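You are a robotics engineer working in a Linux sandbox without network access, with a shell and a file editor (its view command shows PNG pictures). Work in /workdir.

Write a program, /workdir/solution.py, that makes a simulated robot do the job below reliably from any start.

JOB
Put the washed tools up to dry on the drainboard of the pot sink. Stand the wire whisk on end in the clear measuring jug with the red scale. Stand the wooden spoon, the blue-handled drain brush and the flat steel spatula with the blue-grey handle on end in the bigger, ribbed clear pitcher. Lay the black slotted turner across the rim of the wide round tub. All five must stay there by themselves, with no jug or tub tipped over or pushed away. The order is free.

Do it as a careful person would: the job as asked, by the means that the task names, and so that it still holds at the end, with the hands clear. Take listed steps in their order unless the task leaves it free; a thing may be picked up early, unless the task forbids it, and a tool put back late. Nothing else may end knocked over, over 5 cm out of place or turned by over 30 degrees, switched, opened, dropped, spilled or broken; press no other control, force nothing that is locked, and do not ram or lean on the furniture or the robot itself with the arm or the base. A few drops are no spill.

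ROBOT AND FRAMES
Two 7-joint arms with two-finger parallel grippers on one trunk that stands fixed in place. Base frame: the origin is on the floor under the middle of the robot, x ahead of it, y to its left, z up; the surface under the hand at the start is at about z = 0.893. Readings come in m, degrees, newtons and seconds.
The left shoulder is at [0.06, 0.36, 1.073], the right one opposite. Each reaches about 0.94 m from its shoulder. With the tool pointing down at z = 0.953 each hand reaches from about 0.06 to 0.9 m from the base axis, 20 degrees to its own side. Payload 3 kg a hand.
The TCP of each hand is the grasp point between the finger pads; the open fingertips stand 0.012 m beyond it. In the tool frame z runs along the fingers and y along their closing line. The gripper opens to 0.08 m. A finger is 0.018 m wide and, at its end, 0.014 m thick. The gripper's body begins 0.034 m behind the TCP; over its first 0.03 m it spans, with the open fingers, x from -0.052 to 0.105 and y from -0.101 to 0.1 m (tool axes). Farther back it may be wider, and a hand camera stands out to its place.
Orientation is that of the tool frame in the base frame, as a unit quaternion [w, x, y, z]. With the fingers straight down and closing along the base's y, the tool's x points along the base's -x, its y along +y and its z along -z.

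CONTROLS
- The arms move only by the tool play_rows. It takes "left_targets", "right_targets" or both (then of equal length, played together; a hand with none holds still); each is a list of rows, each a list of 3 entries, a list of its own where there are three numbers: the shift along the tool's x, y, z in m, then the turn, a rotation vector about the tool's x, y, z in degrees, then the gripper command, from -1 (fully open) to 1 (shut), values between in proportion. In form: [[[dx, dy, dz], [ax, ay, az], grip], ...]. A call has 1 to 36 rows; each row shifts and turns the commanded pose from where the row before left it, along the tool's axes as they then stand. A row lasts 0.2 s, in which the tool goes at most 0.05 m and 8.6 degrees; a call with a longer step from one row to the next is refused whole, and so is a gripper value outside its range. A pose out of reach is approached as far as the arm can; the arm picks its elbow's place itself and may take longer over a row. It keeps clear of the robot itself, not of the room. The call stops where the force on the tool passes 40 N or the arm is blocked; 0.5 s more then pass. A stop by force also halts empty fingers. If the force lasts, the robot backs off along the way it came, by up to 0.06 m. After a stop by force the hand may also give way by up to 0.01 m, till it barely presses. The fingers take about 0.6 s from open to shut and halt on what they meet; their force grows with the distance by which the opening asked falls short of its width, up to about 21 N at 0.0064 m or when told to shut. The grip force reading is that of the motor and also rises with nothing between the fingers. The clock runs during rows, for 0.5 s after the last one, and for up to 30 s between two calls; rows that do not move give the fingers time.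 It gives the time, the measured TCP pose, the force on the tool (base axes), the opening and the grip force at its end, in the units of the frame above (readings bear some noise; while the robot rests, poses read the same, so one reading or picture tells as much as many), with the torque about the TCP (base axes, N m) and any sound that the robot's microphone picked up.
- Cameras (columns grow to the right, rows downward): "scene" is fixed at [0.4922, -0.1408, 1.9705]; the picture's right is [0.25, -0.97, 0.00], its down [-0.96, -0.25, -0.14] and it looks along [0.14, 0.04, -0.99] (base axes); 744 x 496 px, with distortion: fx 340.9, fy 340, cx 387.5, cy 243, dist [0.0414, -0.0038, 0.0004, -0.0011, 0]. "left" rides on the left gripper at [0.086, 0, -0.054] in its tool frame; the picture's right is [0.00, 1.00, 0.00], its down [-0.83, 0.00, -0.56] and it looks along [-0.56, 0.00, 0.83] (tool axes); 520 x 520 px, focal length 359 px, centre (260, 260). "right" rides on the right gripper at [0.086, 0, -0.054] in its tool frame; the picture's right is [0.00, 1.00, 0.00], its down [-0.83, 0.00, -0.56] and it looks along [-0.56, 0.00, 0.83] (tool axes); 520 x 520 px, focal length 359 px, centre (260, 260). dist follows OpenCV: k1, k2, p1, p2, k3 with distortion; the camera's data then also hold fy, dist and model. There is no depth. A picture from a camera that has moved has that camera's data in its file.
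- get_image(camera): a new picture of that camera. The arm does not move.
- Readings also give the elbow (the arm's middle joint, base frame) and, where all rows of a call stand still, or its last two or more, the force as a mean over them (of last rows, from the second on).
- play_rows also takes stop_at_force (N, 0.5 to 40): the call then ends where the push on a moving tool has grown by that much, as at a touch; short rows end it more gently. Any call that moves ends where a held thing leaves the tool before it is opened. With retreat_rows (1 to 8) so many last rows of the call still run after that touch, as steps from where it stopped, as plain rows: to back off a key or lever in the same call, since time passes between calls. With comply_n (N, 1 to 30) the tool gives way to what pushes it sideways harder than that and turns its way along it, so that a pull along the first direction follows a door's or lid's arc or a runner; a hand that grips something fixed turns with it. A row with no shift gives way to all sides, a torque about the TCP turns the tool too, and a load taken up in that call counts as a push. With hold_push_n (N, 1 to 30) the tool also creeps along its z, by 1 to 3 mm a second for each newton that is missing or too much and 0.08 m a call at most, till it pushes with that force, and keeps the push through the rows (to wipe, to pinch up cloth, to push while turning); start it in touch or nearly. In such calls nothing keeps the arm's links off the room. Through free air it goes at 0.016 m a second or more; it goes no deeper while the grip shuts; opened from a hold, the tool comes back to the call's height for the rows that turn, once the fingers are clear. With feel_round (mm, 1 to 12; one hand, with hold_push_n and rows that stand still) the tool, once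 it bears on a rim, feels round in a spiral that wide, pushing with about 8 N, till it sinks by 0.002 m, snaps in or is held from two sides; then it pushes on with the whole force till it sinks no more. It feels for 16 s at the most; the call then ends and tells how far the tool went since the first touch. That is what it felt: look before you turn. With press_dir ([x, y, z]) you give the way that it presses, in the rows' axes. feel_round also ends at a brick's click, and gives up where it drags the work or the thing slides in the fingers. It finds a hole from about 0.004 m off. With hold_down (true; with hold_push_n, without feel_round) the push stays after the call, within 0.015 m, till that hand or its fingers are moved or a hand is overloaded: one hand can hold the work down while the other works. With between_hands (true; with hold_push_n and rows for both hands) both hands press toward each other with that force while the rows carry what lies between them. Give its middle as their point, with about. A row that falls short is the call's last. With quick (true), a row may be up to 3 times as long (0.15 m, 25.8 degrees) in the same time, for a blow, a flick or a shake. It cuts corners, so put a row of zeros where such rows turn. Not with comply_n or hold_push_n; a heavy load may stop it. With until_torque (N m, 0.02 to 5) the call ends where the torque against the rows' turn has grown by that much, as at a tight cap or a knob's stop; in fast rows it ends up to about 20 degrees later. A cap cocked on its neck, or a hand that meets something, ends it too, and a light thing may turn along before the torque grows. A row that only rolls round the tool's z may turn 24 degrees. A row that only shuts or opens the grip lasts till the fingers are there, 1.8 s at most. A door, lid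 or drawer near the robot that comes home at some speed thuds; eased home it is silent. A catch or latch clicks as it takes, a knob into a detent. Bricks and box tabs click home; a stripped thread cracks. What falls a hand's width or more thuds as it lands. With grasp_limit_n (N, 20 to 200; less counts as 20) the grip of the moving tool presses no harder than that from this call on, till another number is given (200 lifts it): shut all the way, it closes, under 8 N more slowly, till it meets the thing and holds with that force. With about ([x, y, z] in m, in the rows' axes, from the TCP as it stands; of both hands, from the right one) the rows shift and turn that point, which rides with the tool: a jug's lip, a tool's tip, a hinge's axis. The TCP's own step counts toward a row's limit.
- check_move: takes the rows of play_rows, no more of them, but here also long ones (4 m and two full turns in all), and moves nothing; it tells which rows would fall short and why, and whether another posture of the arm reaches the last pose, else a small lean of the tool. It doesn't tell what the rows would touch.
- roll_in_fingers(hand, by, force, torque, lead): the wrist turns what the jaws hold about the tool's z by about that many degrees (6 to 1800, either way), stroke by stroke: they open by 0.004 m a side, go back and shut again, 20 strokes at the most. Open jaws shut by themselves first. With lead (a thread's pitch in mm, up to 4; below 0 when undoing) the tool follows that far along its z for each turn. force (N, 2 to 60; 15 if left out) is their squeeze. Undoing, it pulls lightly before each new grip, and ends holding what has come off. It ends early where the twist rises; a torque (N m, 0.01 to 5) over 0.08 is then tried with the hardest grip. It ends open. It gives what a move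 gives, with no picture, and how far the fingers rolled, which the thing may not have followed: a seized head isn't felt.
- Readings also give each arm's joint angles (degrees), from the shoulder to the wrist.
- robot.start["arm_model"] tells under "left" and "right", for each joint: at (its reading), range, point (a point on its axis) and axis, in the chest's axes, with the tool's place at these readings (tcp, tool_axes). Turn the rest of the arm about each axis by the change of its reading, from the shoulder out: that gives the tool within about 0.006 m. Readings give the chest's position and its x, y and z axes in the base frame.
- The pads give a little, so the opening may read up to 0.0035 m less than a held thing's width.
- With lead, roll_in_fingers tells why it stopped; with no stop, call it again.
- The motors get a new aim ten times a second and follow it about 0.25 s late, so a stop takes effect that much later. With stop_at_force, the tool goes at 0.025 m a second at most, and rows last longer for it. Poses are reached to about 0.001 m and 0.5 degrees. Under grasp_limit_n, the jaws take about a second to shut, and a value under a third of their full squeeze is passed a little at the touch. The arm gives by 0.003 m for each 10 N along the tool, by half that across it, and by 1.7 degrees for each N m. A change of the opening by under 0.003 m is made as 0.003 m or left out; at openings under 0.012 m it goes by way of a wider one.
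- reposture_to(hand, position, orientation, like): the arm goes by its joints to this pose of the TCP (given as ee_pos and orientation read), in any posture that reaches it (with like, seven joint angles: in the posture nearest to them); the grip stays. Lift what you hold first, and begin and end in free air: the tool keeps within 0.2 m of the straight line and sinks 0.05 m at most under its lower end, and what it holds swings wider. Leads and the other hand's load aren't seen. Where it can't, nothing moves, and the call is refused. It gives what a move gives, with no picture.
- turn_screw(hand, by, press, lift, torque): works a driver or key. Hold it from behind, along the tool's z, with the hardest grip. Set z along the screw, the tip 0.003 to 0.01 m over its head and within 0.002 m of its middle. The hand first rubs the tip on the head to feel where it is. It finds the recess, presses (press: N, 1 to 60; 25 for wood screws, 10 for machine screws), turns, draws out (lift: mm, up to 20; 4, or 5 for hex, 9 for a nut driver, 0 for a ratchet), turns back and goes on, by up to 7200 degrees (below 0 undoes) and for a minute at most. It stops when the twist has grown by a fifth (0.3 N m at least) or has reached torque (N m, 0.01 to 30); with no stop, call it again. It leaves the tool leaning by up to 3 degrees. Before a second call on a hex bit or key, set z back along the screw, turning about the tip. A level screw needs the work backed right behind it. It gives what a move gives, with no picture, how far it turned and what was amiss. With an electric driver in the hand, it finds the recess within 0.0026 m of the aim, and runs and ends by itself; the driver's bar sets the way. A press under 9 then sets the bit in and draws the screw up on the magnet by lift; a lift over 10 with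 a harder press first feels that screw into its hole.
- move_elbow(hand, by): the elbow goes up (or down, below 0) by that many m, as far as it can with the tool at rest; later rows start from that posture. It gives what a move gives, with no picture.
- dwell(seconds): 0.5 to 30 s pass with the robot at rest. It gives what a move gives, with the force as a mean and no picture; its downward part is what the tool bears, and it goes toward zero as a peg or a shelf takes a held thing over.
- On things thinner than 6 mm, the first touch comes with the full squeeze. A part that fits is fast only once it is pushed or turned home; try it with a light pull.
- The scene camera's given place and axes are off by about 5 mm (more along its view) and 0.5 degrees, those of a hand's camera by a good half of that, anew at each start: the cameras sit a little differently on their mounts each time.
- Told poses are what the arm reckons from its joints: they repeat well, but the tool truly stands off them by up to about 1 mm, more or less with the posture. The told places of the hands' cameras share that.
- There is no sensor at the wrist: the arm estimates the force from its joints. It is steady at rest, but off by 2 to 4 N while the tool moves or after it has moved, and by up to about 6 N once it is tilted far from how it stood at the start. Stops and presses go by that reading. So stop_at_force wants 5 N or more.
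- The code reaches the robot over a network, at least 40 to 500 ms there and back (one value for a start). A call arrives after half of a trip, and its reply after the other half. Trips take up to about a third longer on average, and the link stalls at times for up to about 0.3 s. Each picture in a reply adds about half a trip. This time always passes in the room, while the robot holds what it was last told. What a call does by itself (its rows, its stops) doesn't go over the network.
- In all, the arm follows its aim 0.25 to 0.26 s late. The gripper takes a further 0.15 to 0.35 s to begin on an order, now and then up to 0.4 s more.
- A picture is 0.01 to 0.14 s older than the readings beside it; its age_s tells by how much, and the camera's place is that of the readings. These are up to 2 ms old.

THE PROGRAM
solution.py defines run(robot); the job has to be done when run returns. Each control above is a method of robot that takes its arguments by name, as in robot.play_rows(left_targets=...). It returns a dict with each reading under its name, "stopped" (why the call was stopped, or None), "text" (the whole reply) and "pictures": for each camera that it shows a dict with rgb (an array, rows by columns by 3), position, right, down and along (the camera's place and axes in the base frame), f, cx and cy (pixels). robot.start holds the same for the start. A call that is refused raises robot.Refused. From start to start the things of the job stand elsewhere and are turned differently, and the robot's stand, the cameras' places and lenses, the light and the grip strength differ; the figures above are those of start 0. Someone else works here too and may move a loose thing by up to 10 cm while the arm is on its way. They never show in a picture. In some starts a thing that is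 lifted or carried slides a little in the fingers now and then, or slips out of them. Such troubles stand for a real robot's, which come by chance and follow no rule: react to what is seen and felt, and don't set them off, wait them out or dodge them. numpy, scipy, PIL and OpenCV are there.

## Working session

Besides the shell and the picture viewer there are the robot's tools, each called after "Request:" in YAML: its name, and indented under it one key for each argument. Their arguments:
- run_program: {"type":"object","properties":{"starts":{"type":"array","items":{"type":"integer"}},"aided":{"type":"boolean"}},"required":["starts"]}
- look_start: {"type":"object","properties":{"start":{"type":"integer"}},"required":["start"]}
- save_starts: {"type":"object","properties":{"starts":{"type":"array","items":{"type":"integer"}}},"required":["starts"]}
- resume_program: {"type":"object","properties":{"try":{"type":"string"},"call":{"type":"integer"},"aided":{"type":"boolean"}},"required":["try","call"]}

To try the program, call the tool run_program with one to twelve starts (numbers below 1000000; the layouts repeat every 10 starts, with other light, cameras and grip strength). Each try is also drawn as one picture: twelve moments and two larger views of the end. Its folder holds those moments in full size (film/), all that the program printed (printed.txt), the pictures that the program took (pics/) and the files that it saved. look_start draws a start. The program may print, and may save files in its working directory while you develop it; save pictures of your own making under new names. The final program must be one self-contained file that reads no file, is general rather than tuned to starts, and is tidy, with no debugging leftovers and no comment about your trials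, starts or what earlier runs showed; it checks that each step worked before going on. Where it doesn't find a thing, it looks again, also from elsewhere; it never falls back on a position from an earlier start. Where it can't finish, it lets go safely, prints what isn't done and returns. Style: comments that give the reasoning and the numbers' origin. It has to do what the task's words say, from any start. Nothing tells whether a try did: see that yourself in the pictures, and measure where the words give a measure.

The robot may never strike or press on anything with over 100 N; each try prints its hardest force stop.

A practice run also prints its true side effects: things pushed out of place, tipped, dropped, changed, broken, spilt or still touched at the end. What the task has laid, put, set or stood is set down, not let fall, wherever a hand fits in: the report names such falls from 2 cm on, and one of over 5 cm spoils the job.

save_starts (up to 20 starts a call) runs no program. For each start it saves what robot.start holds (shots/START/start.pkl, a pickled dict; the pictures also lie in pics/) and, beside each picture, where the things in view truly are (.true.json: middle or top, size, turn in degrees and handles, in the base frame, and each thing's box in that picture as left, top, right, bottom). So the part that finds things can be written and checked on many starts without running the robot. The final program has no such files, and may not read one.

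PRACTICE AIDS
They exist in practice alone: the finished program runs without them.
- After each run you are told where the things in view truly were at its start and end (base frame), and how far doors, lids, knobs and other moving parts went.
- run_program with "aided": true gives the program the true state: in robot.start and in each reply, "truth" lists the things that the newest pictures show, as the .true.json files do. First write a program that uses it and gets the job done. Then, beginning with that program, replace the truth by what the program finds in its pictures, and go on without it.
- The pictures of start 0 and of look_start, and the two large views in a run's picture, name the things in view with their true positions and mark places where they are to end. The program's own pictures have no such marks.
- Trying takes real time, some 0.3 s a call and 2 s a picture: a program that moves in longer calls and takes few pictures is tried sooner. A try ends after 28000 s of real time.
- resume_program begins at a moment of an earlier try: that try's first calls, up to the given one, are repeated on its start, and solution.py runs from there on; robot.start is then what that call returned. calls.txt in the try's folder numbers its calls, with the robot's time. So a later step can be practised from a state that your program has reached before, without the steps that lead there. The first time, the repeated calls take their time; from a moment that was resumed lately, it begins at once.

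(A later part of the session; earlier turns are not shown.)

Request:
run_program:
  starts: [80,81,82,83,84,85,86,87,88,89]
  aided: true

```text
start 80: the program ran to its end; ended at 448 s after 194 calls; force stops 0; side effects: none; picture: runs/015_start80/film.png
truly, at the start (base frame, m): whisk middle [0.48, -0.26, 0.92], turned 0.0 degrees; measure sink top [0.7, -0.299, 0.897], turned 93.0 degrees; wooden spoon middle [0.481, 0.166, 0.901], turned -174.0 degrees; pitcher sink top [0.86, -0.261, 0.897], turned -6.0 degrees; drain brush middle [0.52, 0.09, 0.908], turned -90.0 degrees; grey-handled spatula middle [0.567, -0.01, 0.898], turned 0.0 degrees; turner middle [0.52, -0.12, 0.903], turned 0.0 degrees; round tub middle [0.83, 0.1, 0.947], turned -90.0 degrees; measuring jug middle [0.699, -0.273, 0.961], turned 93.0 degrees; pitcher middle [0.892, -0.264, 0.977], turned -6.0 degrees
truly, at the end (base frame, m): whisk middle [0.728, -0.317, 1.026], turned 148.0 degrees; measure sink top [0.7, -0.299, 0.897], turned 93.0 degrees; wooden spoon middle [0.885, -0.223, 1.036], turned -163.0 degrees; pitcher sink top [0.859, -0.259, 0.897], turned -8.0 degrees; drain brush middle [0.898, -0.242, 1.055], turned 113.0 degrees; grey-handled spatula middle [0.85, -0.317, 1.072], turned -69.0 degrees; turner middle [0.827, 0.106, 1.008], turned -50.0 degrees; round tub middle [0.83, 0.1, 0.947], turned -90.0 degrees
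Taking the turner with the left hand.
Taking the brush with the right hand.
Taking the spoon with the right hand.
Taking the spatula with the right hand.
Taking the whisk with the right hand.
All five tools are put up to dry.

start 81: the program ran to its end; ended at 485 s after 242 calls; force stops 0; side effects: none; picture: runs/015_start81/film.png
truly, at the start (base frame, m): whisk middle [0.393, -0.14, 0.92], turned 173.0 degrees; measure sink top [0.65, -0.15, 0.897], turned 0.0 degrees; wooden spoon middle [0.378, 0.279, 0.901], turned 5.0 degrees; pitcher sink top [0.77, -0.01, 0.897], turned -90.0 degrees; drain brush middle [0.42, 0.19, 0.908], turned -90.0 degrees; grey-handled spatula middle [0.467, 0.09, 0.898], turned 0.0 degrees; turner middle [0.42, -0.02, 0.903], turned 0.0 degrees; round tub middle [0.73, 0.2, 0.947], turned -90.0 degrees; measuring jug middle [0.676, -0.15, 0.961], turned 0.0 degrees; pitcher middle [0.77, -0.042, 0.977], turned -90.0 degrees
truly, at the end (base frame, m): whisk middle [0.679, -0.14, 1.027], turned -162.0 degrees; measure sink top [0.649, -0.15, 0.897], turned 0.0 degrees; wooden spoon middle [0.811, -0.014, 1.032], turned -150.0 degrees; drain brush middle [0.81, 0.009, 1.057], turned 116.0 degrees; grey-handled spatula middle [0.8, 0.031, 1.053], turned 24.0 degrees; turner middle [0.727, 0.201, 1.008], turned 70.0 degrees; round tub middle [0.73, 0.2, 0.947], turned -90.0 degrees; left swing spout middle [0.694, -0.812, 1.261], turned to 0.0 degrees (shut -15.0, open 110.0)
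truly, parts that move: left swing spout turns from -15 (shut) to 110 (open) degrees: 0 at the start, 0 to 0 on the way, 0 at the end
Taking the turner with the left hand.
Taking the brush with the left hand.
Taking the spoon with the right hand.
Something has been moved; planning anew.
Hitch: it slipped out of the fingers
Taking the spoon with the right hand.
Taking the spatula with the right hand.
Hitch: stopped in row 6 (right hand): the held thing left the tool; the commanded pose is now the measured one
Taking the spatula with the right hand.
Taking the whisk with the left hand.
All five tools are put up to dry.

start 82: the program ran to its end; ended at 497 s after 257 calls; force stops 0; side effects: none; picture: runs/015_start82/film.png
truly, at the start (base frame, m): whisk middle [0.519, -0.242, 0.92], turned 3.0 degrees; measure sink top [0.75, -0.25, 0.897], turned 0.0 degrees; wooden spoon middle [0.52, 0.18, 0.901], turned 0.0 degrees; pitcher sink top [0.87, -0.11, 0.897], turned -90.0 degrees; drain brush middle [0.52, 0.09, 0.908], turned -90.0 degrees; grey-handled spatula middle [0.567, -0.01, 0.898], turned 0.0 degrees; turner middle [0.52, -0.12, 0.903], turned 0.0 degrees; round tub middle [0.83, 0.1, 0.947], turned -90.0 degrees; measuring jug middle [0.776, -0.25, 0.961], turned 0.0 degrees
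truly, at the end (base frame, m): whisk middle [0.77, -0.228, 1.027], turned -129.0 degrees; measure sink top [0.749, -0.251, 0.897], turned 0.0 degrees; wooden spoon middle [0.881, -0.076, 1.027], turned -140.0 degrees; pitcher sink top [0.87, -0.11, 0.897], turned -90.0 degrees; drain brush middle [0.904, -0.086, 1.054], turned 121.0 degrees; grey-handled spatula middle [0.821, -0.123, 1.057], turned -36.0 degrees; turner middle [0.819, 0.117, 1.007], turned -40.0 degrees; round tub middle [0.83, 0.1, 0.947], turned -90.0 degrees
Taking the turner with the left hand.
Taking the brush with the right hand.
Hitch: it slipped out of the fingers
Taking the brush with the right hand.
Something has been moved; planning anew.
Taking the spoon with the left hand.
Taking the spatula with the right hand.
Taking the whisk with the right hand.
Hitch: it slipped out of the fingers
Taking the whisk with the right hand.
Hitch: the tool or its place has shifted
All five tools are put up to dry.

start 83: the program ran to its end; ended at 580 s after 294 calls; force stops 0; side effects: none; picture: runs/015_start83/film.png
truly, at the start (base frame, m): whisk middle [0.438, -0.293, 0.92], turned 18.0 degrees; measure sink top [0.7, -0.25, 0.897], turned 0.0 degrees; wooden spoon middle [0.438, 0.157, 0.901], turned -2.0 degrees; pitcher sink top [0.82, -0.11, 0.897], turned -90.0 degrees; drain brush middle [0.47, 0.09, 0.908], turned -90.0 degrees; grey-handled spatula middle [0.517, -0.01, 0.898], turned 0.0 degrees; turner middle [0.521, -0.112, 0.903], turned 175.0 degrees; round tub middle [0.78, 0.1, 0.947], turned -90.0 degrees; measuring jug middle [0.726, -0.25, 0.961], turned 0.0 degrees; pitcher middle [0.82, -0.142, 0.977], turned -90.0 degrees
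truly, at the end (base frame, m): whisk middle [0.693, -0.293, 1.021], turned 79.0 degrees; measure sink top [0.7, -0.251, 0.897], turned 0.0 degrees; wooden spoon middle [0.835, -0.081, 1.026], turned -139.0 degrees; pitcher sink top [0.82, -0.11, 0.897], turned -90.0 degrees; drain brush middle [0.861, -0.1, 1.055], turned 95.0 degrees; grey-handled spatula middle [0.83, -0.166, 1.075], turned -41.0 degrees; turner middle [0.775, 0.095, 1.008], turned 70.0 degrees; round tub middle [0.78, 0.1, 0.947], turned -90.0 degrees
Taking the turner with the left hand.
Taking the brush with the left hand.
Taking the spoon with the left hand.
Something has been moved; planning anew.
Taking the spatula with the right hand.
Hitch: it slipped out of the fingers
Taking the spatula with the right hand.
Hitch: it slipped out of the fingers
Taking the spatula with the right hand.
Taking the whisk with the left hand.
Hitch: it slipped out of the fingers
Taking the whisk with the left hand.
Hitch: it slipped out of the fingers
Taking the whisk with the left hand.
All five tools are put up to dry.

start 84: the program ran to its end; ended at 447 s after 235 calls; force stops 0; side effects: none; picture: runs/015_start84/film.png
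truly, at the start (base frame, m): whisk middle [0.48, -0.16, 0.92], turned 0.0 degrees; measure sink top [0.75, -0.15, 0.897], turned 0.0 degrees; wooden spoon middle [0.52, 0.28, 0.901], turned 0.0 degrees; pitcher sink top [0.87, -0.01, 0.897], turned -90.0 degrees; drain brush middle [0.517, 0.215, 0.908], turned -88.0 degrees; grey-handled spatula middle [0.567, 0.09, 0.898], turned 0.0 degrees; turner middle [0.544, -0.034, 0.903], turned -178.0 degrees; round tub middle [0.875, 0.2, 0.947], turned 1.0 degrees; measuring jug middle [0.776, -0.15, 0.961], turned 0.0 degrees; pitcher middle [0.87, -0.042, 0.977], turned -90.0 degrees
truly, at the end (base frame, m): whisk middle [0.786, -0.168, 1.023], turned 159.0 degrees; measure sink top [0.749, -0.15, 0.897], turned 0.0 degrees; wooden spoon middle [0.84, 0.025, 1.036], turned -83.0 degrees; pitcher sink top [0.869, -0.01, 0.897], turned -90.0 degrees; drain brush middle [0.867, 0.026, 1.047], turned 109.0 degrees; grey-handled spatula middle [0.831, 0.029, 1.066], turned 46.0 degrees; turner middle [0.861, 0.218, 1.007], turned -60.0 degrees; round tub middle [0.875, 0.2, 0.947], turned 1.0 degrees
Taking the turner with the left hand.
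Taking the brush with the left hand.
Taking the spoon with the left hand.
Taking the spatula with the left hand.
Hitch: it slipped out of the fingers
Taking the spatula with the left hand.
Taking the whisk with the right hand.
Something has been moved; planning anew.
All five tools are put up to dry.

start 85: the program ran to its end; ended at 386 s after 203 calls; force stops 0; side effects: none; picture: runs/015_start85/film.png
truly, at the start (base frame, m): whisk middle [0.379, -0.159, 0.92], turned 180.0 degrees; measure sink top [0.65, -0.2, 0.897], turned 0.0 degrees; wooden spoon middle [0.42, 0.23, 0.901], turned 0.0 degrees; pitcher sink top [0.77, -0.06, 0.897], turned -90.0 degrees; drain brush middle [0.42, 0.14, 0.908], turned -90.0 degrees; grey-handled spatula middle [0.467, 0.04, 0.898], turned 0.0 degrees; turner middle [0.471, -0.048, 0.903], turned 179.0 degrees; round tub middle [0.73, 0.15, 0.947], turned -90.0 degrees; measuring jug middle [0.676, -0.2, 0.961], turned 0.0 degrees; pitcher middle [0.77, -0.092, 0.977], turned -90.0 degrees
truly, at the end (base frame, m): whisk middle [0.681, -0.194, 1.027], turned -169.0 degrees; measure sink top [0.65, -0.2, 0.897], turned 0.0 degrees; wooden spoon middle [0.805, -0.068, 1.028], turned -163.0 degrees; pitcher sink top [0.77, -0.06, 0.897], turned -90.0 degrees; drain brush middle [0.81, -0.045, 1.057], turned 113.0 degrees; grey-handled spatula middle [0.804, -0.022, 1.055], turned 12.0 degrees; turner middle [0.731, 0.151, 1.008], turned 139.0 degrees; round tub middle [0.73, 0.15, 0.947], turned -90.0 degrees
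Taking the turner with the left hand.
Taking the brush with the left hand.
Hitch: the tool or its place has shifted
Taking the spoon with the right hand.
Taking the spatula with the right hand.
Taking the whisk with the left hand.
All five tools are put up to dry.

start 86: the program ran to its end; ended at 430 s after 189 calls; force stops 0; side effects: none; picture: runs/015_start86/film.png
truly, at the start (base frame, m): whisk middle [0.44, -0.187, 0.92], turned -180.0 degrees; measure sink top [0.7, -0.2, 0.897], turned 0.0 degrees; wooden spoon middle [0.484, 0.226, 0.901], turned -179.0 degrees; pitcher sink top [0.82, -0.06, 0.897], turned -90.0 degrees; drain brush middle [0.47, 0.14, 0.908], turned -90.0 degrees; grey-handled spatula middle [0.517, 0.04, 0.898], turned 0.0 degrees; turner middle [0.47, -0.07, 0.903], turned 0.0 degrees; round tub middle [0.78, 0.15, 0.947], turned -90.0 degrees; measuring jug middle [0.726, -0.2, 0.961], turned 0.0 degrees; pitcher middle [0.82, -0.092, 0.977], turned -90.0 degrees
truly, at the end (base frame, m): whisk middle [0.726, -0.183, 1.026], turned -148.0 degrees; measure sink top [0.699, -0.201, 0.897], turned 0.0 degrees; wooden spoon middle [0.845, -0.027, 1.034], turned -161.0 degrees; drain brush middle [0.86, -0.044, 1.057], turned 115.0 degrees; grey-handled spatula middle [0.831, -0.011, 1.05], turned 76.0 degrees; turner middle [0.779, 0.153, 1.009], turned 70.0 degrees; round tub middle [0.78, 0.15, 0.947], turned -90.0 degrees
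Taking the turner with the left hand.
Taking the brush with the left hand.
Taking the spoon with the right hand.
Taking the spatula with the left hand.
Taking the whisk with the left hand.
All five tools are put up to dry.

start 87: the program ran to its end; ended at 419 s after 205 calls; force stops 0; side effects: none; picture: runs/015_start87/film.png
truly, at the start (base frame, m): whisk middle [0.43, -0.21, 0.92], turned 0.0 degrees; measure sink top [0.7, -0.2, 0.897], turned 0.0 degrees; wooden spoon middle [0.47, 0.23, 0.901], turned 0.0 degrees; pitcher sink top [0.82, -0.06, 0.897], turned -90.0 degrees; drain brush middle [0.47, 0.14, 0.908], turned -90.0 degrees; grey-handled spatula middle [0.517, 0.04, 0.898], turned 0.0 degrees; turner middle [0.44, -0.063, 0.903], turned -173.0 degrees; round tub middle [0.78, 0.15, 0.947], turned -90.0 degrees; measuring jug middle [0.726, -0.2, 0.961], turned 0.0 degrees; pitcher middle [0.82, -0.092, 0.977], turned -90.0 degrees
truly, at the end (base frame, m): whisk middle [0.707, -0.231, 1.027], turned 99.0 degrees; measure sink top [0.7, -0.2, 0.897], turned 1.0 degrees; wooden spoon middle [0.861, -0.067, 1.032], turned -151.0 degrees; pitcher sink top [0.82, -0.06, 0.897], turned -90.0 degrees; drain brush middle [0.859, -0.044, 1.055], turned 111.0 degrees; grey-handled spatula middle [0.853, -0.021, 1.056], turned 6.0 degrees; turner middle [0.778, 0.148, 1.008], turned 69.0 degrees; round tub middle [0.78, 0.15, 0.947], turned -90.0 degrees
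Taking the turner with the left hand.
Taking the brush with the left hand.
Something has been moved; planning anew.
Taking the spoon with the right hand.
Taking the spatula with the right hand.
Taking the whisk with the left hand.
All five tools are put up to dry.

start 88: the program ran to its end; ended at 475 s after 194 calls; force stops 0; side effects: none; picture: runs/015_start88/film.png
truly, at the start (base frame, m): whisk middle [0.373, -0.237, 0.92], turned -4.0 degrees; wooden spoon middle [0.42, 0.23, 0.901], turned 0.0 degrees; pitcher sink top [0.77, -0.06, 0.897], turned -90.0 degrees; drain brush middle [0.42, 0.14, 0.908], turned -90.0 degrees; grey-handled spatula middle [0.467, 0.04, 0.898], turned 0.0 degrees; turner middle [0.444, -0.067, 0.903], turned -8.0 degrees; round tub middle [0.73, 0.15, 0.947], turned -90.0 degrees; measuring jug middle [0.676, -0.2, 0.961], turned 0.0 degrees; pitcher middle [0.77, -0.092, 0.977], turned -90.0 degrees
truly, at the end (base frame, m): whisk middle [0.657, -0.23, 1.027], turned 101.0 degrees; measure sink top [0.649, -0.199, 0.897], turned 0.0 degrees; wooden spoon middle [0.811, -0.07, 1.031], turned -150.0 degrees; pitcher sink top [0.77, -0.06, 0.897], turned -90.0 degrees; drain brush middle [0.81, -0.046, 1.056], turned 114.0 degrees; grey-handled spatula middle [0.803, -0.022, 1.053], turned 25.0 degrees; turner middle [0.725, 0.152, 1.008], turned -40.0 degrees; round tub middle [0.73, 0.15, 0.947], turned -90.0 degrees
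Taking the turner with the left hand.
Taking the brush with the left hand.
Taking the spoon with the right hand.
Taking the spatula with the right hand.
Taking the whisk with the left hand.
All five tools are put up to dry.

start 89: the program ran to its end; ended at 454 s after 226 calls; force stops 0; side effects: none; picture: runs/015_start89/film.png
truly, at the start (base frame, m): whisk middle [0.38, -0.21, 0.92], turned 0.0 degrees; measure sink top [0.618, -0.181, 0.897], turned -88.0 degrees; wooden spoon middle [0.42, 0.23, 0.901], turned 0.0 degrees; pitcher sink top [0.77, -0.06, 0.897], turned -90.0 degrees; drain brush middle [0.42, 0.14, 0.908], turned -90.0 degrees; grey-handled spatula middle [0.467, 0.04, 0.898], turned 0.0 degrees; turner middle [0.42, -0.07, 0.903], turned 0.0 degrees; round tub middle [0.73, 0.15, 0.947], turned -90.0 degrees; measuring jug middle [0.619, -0.207, 0.961], turned -88.0 degrees; pitcher middle [0.77, -0.092, 0.977], turned -90.0 degrees
truly, at the end (base frame, m): whisk middle [0.626, -0.211, 1.027], turned 106.0 degrees; measure sink top [0.618, -0.181, 0.897], turned -88.0 degrees; wooden spoon middle [0.801, -0.069, 1.026], turned -173.0 degrees; pitcher sink top [0.77, -0.06, 0.897], turned -90.0 degrees; drain brush middle [0.81, -0.045, 1.056], turned 116.0 degrees; grey-handled spatula middle [0.808, -0.018, 1.072], turned -41.0 degrees; turner middle [0.729, 0.156, 1.009], turned 70.0 degrees; round tub middle [0.73, 0.15, 0.947], turned -90.0 degrees
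Taking the turner with the left hand.
Taking the brush with the left hand.
Taking the spoon with the right hand.
Taking the spatula with the right hand.
Taking the whisk with the right hand.
Hitch: the fingers did not close on its handle
Taking the whisk with the left hand.
Something has been moved; planning anew.
All five tools are put up to dry.
```

```bash
cd /workdir; ls; ls dev; wc -l dev/p_*.py; cat dev/build.sh; cat dev/p_geom.py dev/p_arm.py
```

```text
dev
pics
runs
shots
solution.py
start0
build.sh
cam.py
crowd.py
dbg.py
e1.py
e2.py
e3.py
e4.py
kin0.py
lib0.py
mont.py
off.py
p_arm.py
p_geom.py
p_job.py
p_plan.py
p_see.py
rand.py
show.py
tr.py
   97 dev/p_arm.py
  192 dev/p_geom.py
  375 dev/p_job.py
  298 dev/p_plan.py
  389 dev/p_see.py
 1351 total
#!/bin/bash
cd /workdir/dev
if [ "$1" = dbg ]; then cat p_geom.py p_arm.py p_see.py p_plan.py p_job.py tr.py dbg.py > ../solution.py; else cat p_geom.py p_arm.py p_see.py p_plan.py p_job.py > ../solution.py; fi
python3 -m py_compile ../solution.py; rm -rf ../__pycache__; wc -l ../solution.py
import copy
import itertools
from types import SimpleNamespace as Record

import numpy as np
import cv2
from scipy.spatial.transform import Rotation as Rot

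BOARD = 0.893
X, Y, Z = np.eye(3)
DOWN = np.diag([-1.0, 1.0, -1.0])


def unit(v):
    v = np.asarray(v, float)
    return v / np.maximum(np.linalg.norm(v, axis=-1, keepdims=True), 1e-12)


def rot(axis, degrees):
    return Rot.from_rotvec(unit(axis) * np.radians(degrees)).as_matrix()


def bearing(degrees):
    a = np.radians(degrees)
    return np.stack([np.cos(a), np.sin(a), np.zeros_like(a)], -1)


def azimuth(v):
    return float(np.degrees(np.arctan2(v[1], v[0])))


def wrap(degrees):
    return (degrees + 180.0) % 360.0 - 180.0


def carry_over(a, b):
    """The smallest rotation that takes unit vector a to b."""
    return rot(np.cross(a, b), np.degrees(np.arccos(np.clip(a @ b, -1, 1))))


class Tool:
    def __init__(self, name, profile, bulge, rest, grip):
        self.name, self.bulge = name, bulge
        self.profile = np.array(profile, float) / 1000
        self.half = self.profile[-1, 0]
        self.rest = np.array(rest) / 1000
        self.grip = np.array(grip) / 1000
        self.s = np.linspace(-self.half, self.half, 31)
        w, t = self.section(self.s)
        a = np.linspace(0, 2 * np.pi, 8, endpoint=False)
        self.skin = np.stack([self.s[:, None] + 0 * a, w[:, None] * np.cos(a), t[:, None] * np.sin(a)], -1).reshape(-1, 3)
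        self.head = self.skin.reshape(-1, 8, 3)[15 + np.argmax(w[15:])]
        self.outline = self.traced(0.018)

    def traced(self, step):
        """The profile from the middle of one end to that of the other, cut into pieces no longer than the step."""
        corners = np.vstack([(-self.half, 0, 0), self.profile, (self.half, 0, 0)])
        return np.vstack([corners[0]] + [np.linspace(a, b, 1 + int(np.ceil(np.linalg.norm(b - a) / step)))[1:]
                                         for a, b in zip(corners, corners[1:])])

    def section(self, s):
        return [np.interp(s, self.profile[:, 0], self.profile[:, k]) for k in (1, 2)]

    def lying(self, xy, yaw, rise):
        """Poses for rows of places, yaws and heights of the two ends over the board."""
        slope = np.clip(self.rest[1] + (rise[:, 1] - rise[:, 0]) / (2 * self.half), -0.9, 0.9)
        A = Rot.from_euler("ZY", np.column_stack([np.radians(yaw), -np.arcsin(slope)])).as_matrix()
        return at_height(xy, BOARD + self.rest[0] + rise.mean(1)), A

    def balls(self, pose):
        s = np.linspace(-self.half, self.half, 61)[1:-1]
        return np.column_stack([pose[0] + s[:, None] * pose[1][:, 0], np.minimum(self.section(s)[0], self.half - abs(s) + 0.01)])


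TOOLS = {t.name: t for t in (
    Tool("whisk", [(-144, 2, 5), (-131, 2, 5), (-130, 6, 6), (-126, 10.2, 10.2), (-19, 10.2, 10.2), (-18, 6, 6), (20, 11, 11), (60, 22, 22),
                   (95, 27, 27), (120, 24, 24), (137, 14, 14), (144, 3, 3)], 0.15, (20, 72), (-70, -85, -100, -55, -35)),
    Tool("spoon", [(-150, 3, 3), (-146, 5.7, 5.7), (-140, 6.3, 6.3), (-80, 6.2, 6.2), (-10, 5.6, 5.6), (64, 5.1, 5), (75, 15, 5),
                   (90, 22, 6), (107, 24, 6), (125, 22, 6), (140, 15, 5), (150, 4, 3)], 0.4, (7, 15), (-92, -105, -120, -30, 20)),
    Tool("brush", [(-160, 14.5, 14.5), (74, 14.5, 14.5), (75, 6, 6), (109, 6, 6), (110, 14.5, 14.5), (160, 14.5, 14.5)],
         0.3, (15, 0), (-80, -95, -115, -35, 15)),
    Tool("spatula", [(-177, 12.6, 6), (-38, 12.6, 6), (-37, 5.8, 2), (108, 5.8, 2), (109, 23.5, 2), (177, 23.5, 2)],
         0.85, (5, -16), (-66, -85, -110, -50, 0)),
    Tool("turner", [(-164, 4, 4), (-158, 11.6, 7), (-130, 12.3, 8), (-112, 11.9, 8), (-70, 9.6, 7), (-47, 8.7, 7), (-46, 4.5, 4),
                    (64, 4.4, 4), (65, 18, 2), (92, 35, 2), (155, 38, 2), (163, 30, 2)], 0.4, (10, 0), (-62, -80, -100, -20, 20)))}


class Vessel:
    def __init__(self, name, base, rim, height, floor, handle):
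        self.name, self.base, self.rim, self.height, self.floor, self.handle = name, base, rim, height, floor, handle

    def gap(self, place, pts):
        r = np.hypot(pts[..., 0] - place[0], pts[..., 1] - place[1]) - self.base
        z = pts[..., 2] - BOARD
        dr = self.rim - self.base
        t = np.clip((r * dr + z * self.height) / (dr ** 2 + self.height ** 2), 0, 1)
        wall = np.hypot(r - t * dr, z - t * self.height) - 0.002
        if not self.handle:
            return wall
        a = at_height(place[:2], BOARD) + bearing(place[2]) * (self.handle - 0.028)
        return np.minimum(wall, segment_gap(pts, a + 0.05 * Z, a + (self.height - 0.03) * Z) - 0.028)

    def room(self, place, pts):
        """How far inside the wall the points are."""
        radius = np.interp(pts[..., 2] - BOARD, [0, self.height], [self.base, self.rim]) - 0.002
        return radius - np.hypot(pts[..., 0] - place[0], pts[..., 1] - place[1])


VESSELS = {v.name: v for v in (
    Vessel("jug", 0.040, 0.054, 0.135, 0.004, 0.107),
    Vessel("pitcher", 0.052, 0.062, 0.167, 0.004, 0.128),
    Vessel("tub", 0.098, 0.115, 0.108, 0.007, 0))}
HOME_OF = {"whisk": "jug", "spoon": "pitcher", "brush": "pitcher", "spatula": "pitcher", "turner": "tub"}
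RAIL_HEIGHT, RAIL_RADIUS = 0.927, 0.015
DEPTH, WIDTH = 0.692, 0.612
UPRIGHT = -0.7


def segment_gap(pts, a, b):
    d = b - a
    t = np.clip((pts - a) @ d / (d @ d), 0, 1)
    return np.linalg.norm(pts - a - t[..., None] * d, axis=-1)


def grid(*ranges):
    return np.stack(np.meshgrid(*ranges, indexing="ij"), -1).reshape(-1, len(ranges))


def disc(radius, step):
    spots = grid(*[step * np.arange(-(radius // step), radius // step + 1)] * 2)
    return spots[np.hypot(*spots.T) <= radius]


def at_height(xy, z):
    return np.concatenate([xy, np.broadcast_to(z, np.shape(xy)[:-1])[..., None]], -1)


class World:
    def __init__(self):
        self.corner = None      # where the middles of the front and left rails meet
        self.vessels = {}       # name: (x, y, handle's azimuth)
        self.tools = {}         # name: (middle, axes)
        self.robot = []         # capsules (end, end, radius) of the parts of the robot that stand still

    def without(self, *names):
        rest = copy.copy(self)
        rest.vessels = {n: v for n, v in self.vessels.items() if n not in names}
        rest.tools = {n: t for n, t in self.tools.items() if n not in names}
        return rest

    def is_put(self, name):
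        """Whether the tool is where the job wants it."""
        if name not in self.tools or HOME_OF[name] not in self.vessels:
            return False
        (c, A), half, vessel = self.tools[name], TOOLS[name].half, VESSELS[HOME_OF[name]]
        place = self.vessels[vessel.name]
        if name == "turner":
            along, across = (c[:2] - place[:2]) @ A[:2, :2]
            chord = np.sqrt(max(vessel.rim ** 2 - across ** 2, 0))
            return abs(across) < 0.07 and abs(along) + chord + 0.008 < half and abs(A[2, 0]) < 0.1 and c[2] > BOARD + vessel.height - 0.01
        foot = c + half * A[:, 0]
        return A[2, 0] < UPRIGHT and vessel.room(place, foot) > -0.01 and foot[2] < BOARD + vessel.height / 2

    @property
    def put(self):
        return set(filter(self.is_put, self.tools))

    def spots(self, step, margin):
        x, y = self.corner
        return grid(np.arange(x + margin, x + DEPTH - margin, step), np.arange(y - WIDTH + margin - 0.02, y - margin, step))

    def furniture_gap(self, pts):
        corner = at_height(self.corner, RAIL_HEIGHT)
        raised = np.maximum(pts, (-9, -9, RAIL_HEIGHT))
        rails = np.minimum(segment_gap(raised, corner, corner - 2 * Y), segment_gap(raised, corner, corner + DEPTH * X))
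        back = corner[0] + DEPTH - pts[..., 0] + np.clip(pts[..., 2] - 1.07, 0, 0.05)
        return np.minimum(rails - RAIL_RADIUS, back)

    def tool_gap(self, name, pts):
        tool, (c, A) = TOOLS[name], self.tools[name]
        local = (pts - c) @ A
        s = np.clip(local[..., 0], -tool.half, tool.half)
        w, t = tool.section(s)
        side = np.hypot(np.maximum(np.abs(local[..., 1]) - (w - t).clip(0), 0), local[..., 2]) - t
        return np.hypot(np.maximum(side, 0), local[..., 0] - s) + np.minimum(side, 0)

    def gap(self, pts):
        """The distance from each point to the nearest thing, the board's top left aside."""
        gaps = [self.furniture_gap(pts)] + [self.tool_gap(name, pts) for name in self.tools]
        gaps += [VESSELS[name].gap(place, pts) for name, place in self.vessels.items()]
        gaps += [segment_gap(pts, a, b) - radius for a, b, radius in self.robot]
        return np.min(gaps, 0)


SHOULDERS = {"left": np.array([0.06, 0.36, 1.073]), "right": np.array([0.06, -0.36, 1.073])}
CAMERA = np.array([0.086, 0, -0.054])
CAMERA_TILT = 34.2


def looking(camera, target):
    ray = unit(np.subtract(target, camera))
    R = rot(Z, azimuth(ray)) @ rot(Y, CAMERA_TILT - np.degrees(np.arccos(-ray[2]))) @ DOWN
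    return camera - R @ CAMERA, R


def _hand_balls():
    balls = [(x, y, z, 0.017) for x in (-0.010, 0.010) for y in np.linspace(-0.085, 0.085, 8) for z in (-0.051,)]
    balls += [(0, y, -0.078, 0.031) for y in np.linspace(-0.072, 0.072, 5)]
    balls += [(-0.040, 0, z, 0.020) for z in (-0.056, -0.076)]
    balls += [(0.093, 0, -0.070, 0.022), (0.060, 0, -0.088, 0.016)]
    balls += [(0, 0, z, 0.050) for z in (-0.135, -0.18, -0.22, -0.255)]
    balls += [(-0.055, y, -0.14, 0.030) for y in (-0.055, 0.055)]
    return np.array(balls)


HAND = _hand_balls()


def finger_balls(opening):
    return np.array([(0, side * (opening / 2 + y), z, r) for side in (-1, 1)
                     for y, z, r in ((0.007, 0.003, 0.009), (0.009, -0.010, 0.010), (0.016, -0.025, 0.012))])


def in_world(poses, pts):
    p, R = poses
    return p[..., None, :] + np.einsum("...ij,kj->...ki", R, pts)


def between(a, b, n):
    """n poses from a (left out) to b along the straight line and the shortest turn."""
    t = np.arange(1, n + 1)[:, None] / n
    turn = Rot.from_matrix(a[1].T @ b[1]).as_rotvec()
    return list(zip(a[0] + t * (b[0] - a[0]), a[1] @ Rot.from_rotvec(t * turn).as_matrix()))


def apart(a, b):
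    return np.linalg.norm(b[0] - a[0]), np.degrees(Rot.from_matrix(a[1].T @ b[1]).magnitude())


class Arm:
    def __init__(self, start, side):
        m = start["arm_model"][side]
        chest, axes = np.array(start["chest position"]), np.array(start["chest axes"])
        self.side = side
        self.q0 = np.radians(m["at"])
        self.low, self.high = np.radians(m["range"]).T
        self.low[3] = np.radians(29)
        self.points = np.array(m["point"]) @ axes + chest
        self.axes = unit(m["axis"]) @ axes
        self.tcp = np.array(m["tcp"]) @ axes + chest
        self.R0 = Rot.from_matrix((np.array(m["tool_axes"]) @ axes).T).as_matrix()
        self.K = np.array([np.cross(np.eye(3), a) for a in self.axes])

    def forward(self, q):
        d = (q - self.q0)[:, :, None, None]
        turns = np.eye(3) + np.sin(d) * self.K + (1 - np.cos(d)) * (self.K @ self.K)
        R, t = np.broadcast_to(np.eye(3), (len(q), 3, 3)), 0
        points, axes = [], []
        for i in range(7):
            points.append(R @ self.points[i] + t)
            axes.append(R @ self.axes[i])
            R = R @ turns[:, i]
            t = points[-1] - R @ self.points[i]
        return R @ self.tcp + t, R @ self.R0, np.stack(points, 1), np.stack(axes, 1)

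    def follow(self, q, p, R):
        """Joint paths for a batch of tool paths p (paths, steps, 3), R (paths, steps, 3, 3)."""
        q = np.tile(q, (len(p), 1)) if q.ndim == 1 else q
        out, joints, axes = [], [], []
        miss = np.zeros(len(p))
        for k in range(p.shape[1]):
            for _ in range(3):
                tcp, turn, points, ax = self.forward(q)
                e = np.concatenate([p[:, k] - tcp, 0.3 * Rot.from_matrix(R[:, k] @ turn.transpose(0, 2, 1)).as_rotvec()], 1)
                Jt = np.concatenate([np.cross(ax, tcp[:, None] - points), 0.3 * ax], 2)
                dq = (Jt @ np.linalg.solve(Jt.transpose(0, 2, 1) @ Jt + 1e-4 * np.eye(6), e[..., None]))[..., 0]
                q = q + dq * np.minimum(1, 0.3 / np.abs(dq).max(1, keepdims=True).clip(1e-9))
            miss = np.maximum(miss, np.linalg.norm(e, axis=1))
            out.append(q), joints.append(points), axes.append(ax)
        q = np.stack(out, 1)
        room = np.degrees(np.minimum(q - self.low, self.high - q).min((1, 2)))
        return q, np.where(miss < 0.004, room, -90.0), self.link_balls(np.stack(joints, 2), np.stack(axes, 2))

    LINK_RADII = np.array([0.055, 0.06, 0.06, 0.06, 0.06, 0.065, 0.075])

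    def link_balls(self, points, axes):
        elbow, wrist, across = points[:, 3], points[:, 5], axes[:, 5] * (1 if self.side == "right" else -1)
        return np.stack([wrist - 0.02 * across, wrist + 0.065 * across, 0.75 * wrist + 0.25 * elbow + 0.05 * across,
                         0.6 * wrist + 0.4 * elbow, 0.4 * wrist + 0.6 * elbow, 0.2 * wrist + 0.8 * elbow, elbow], -2)
```

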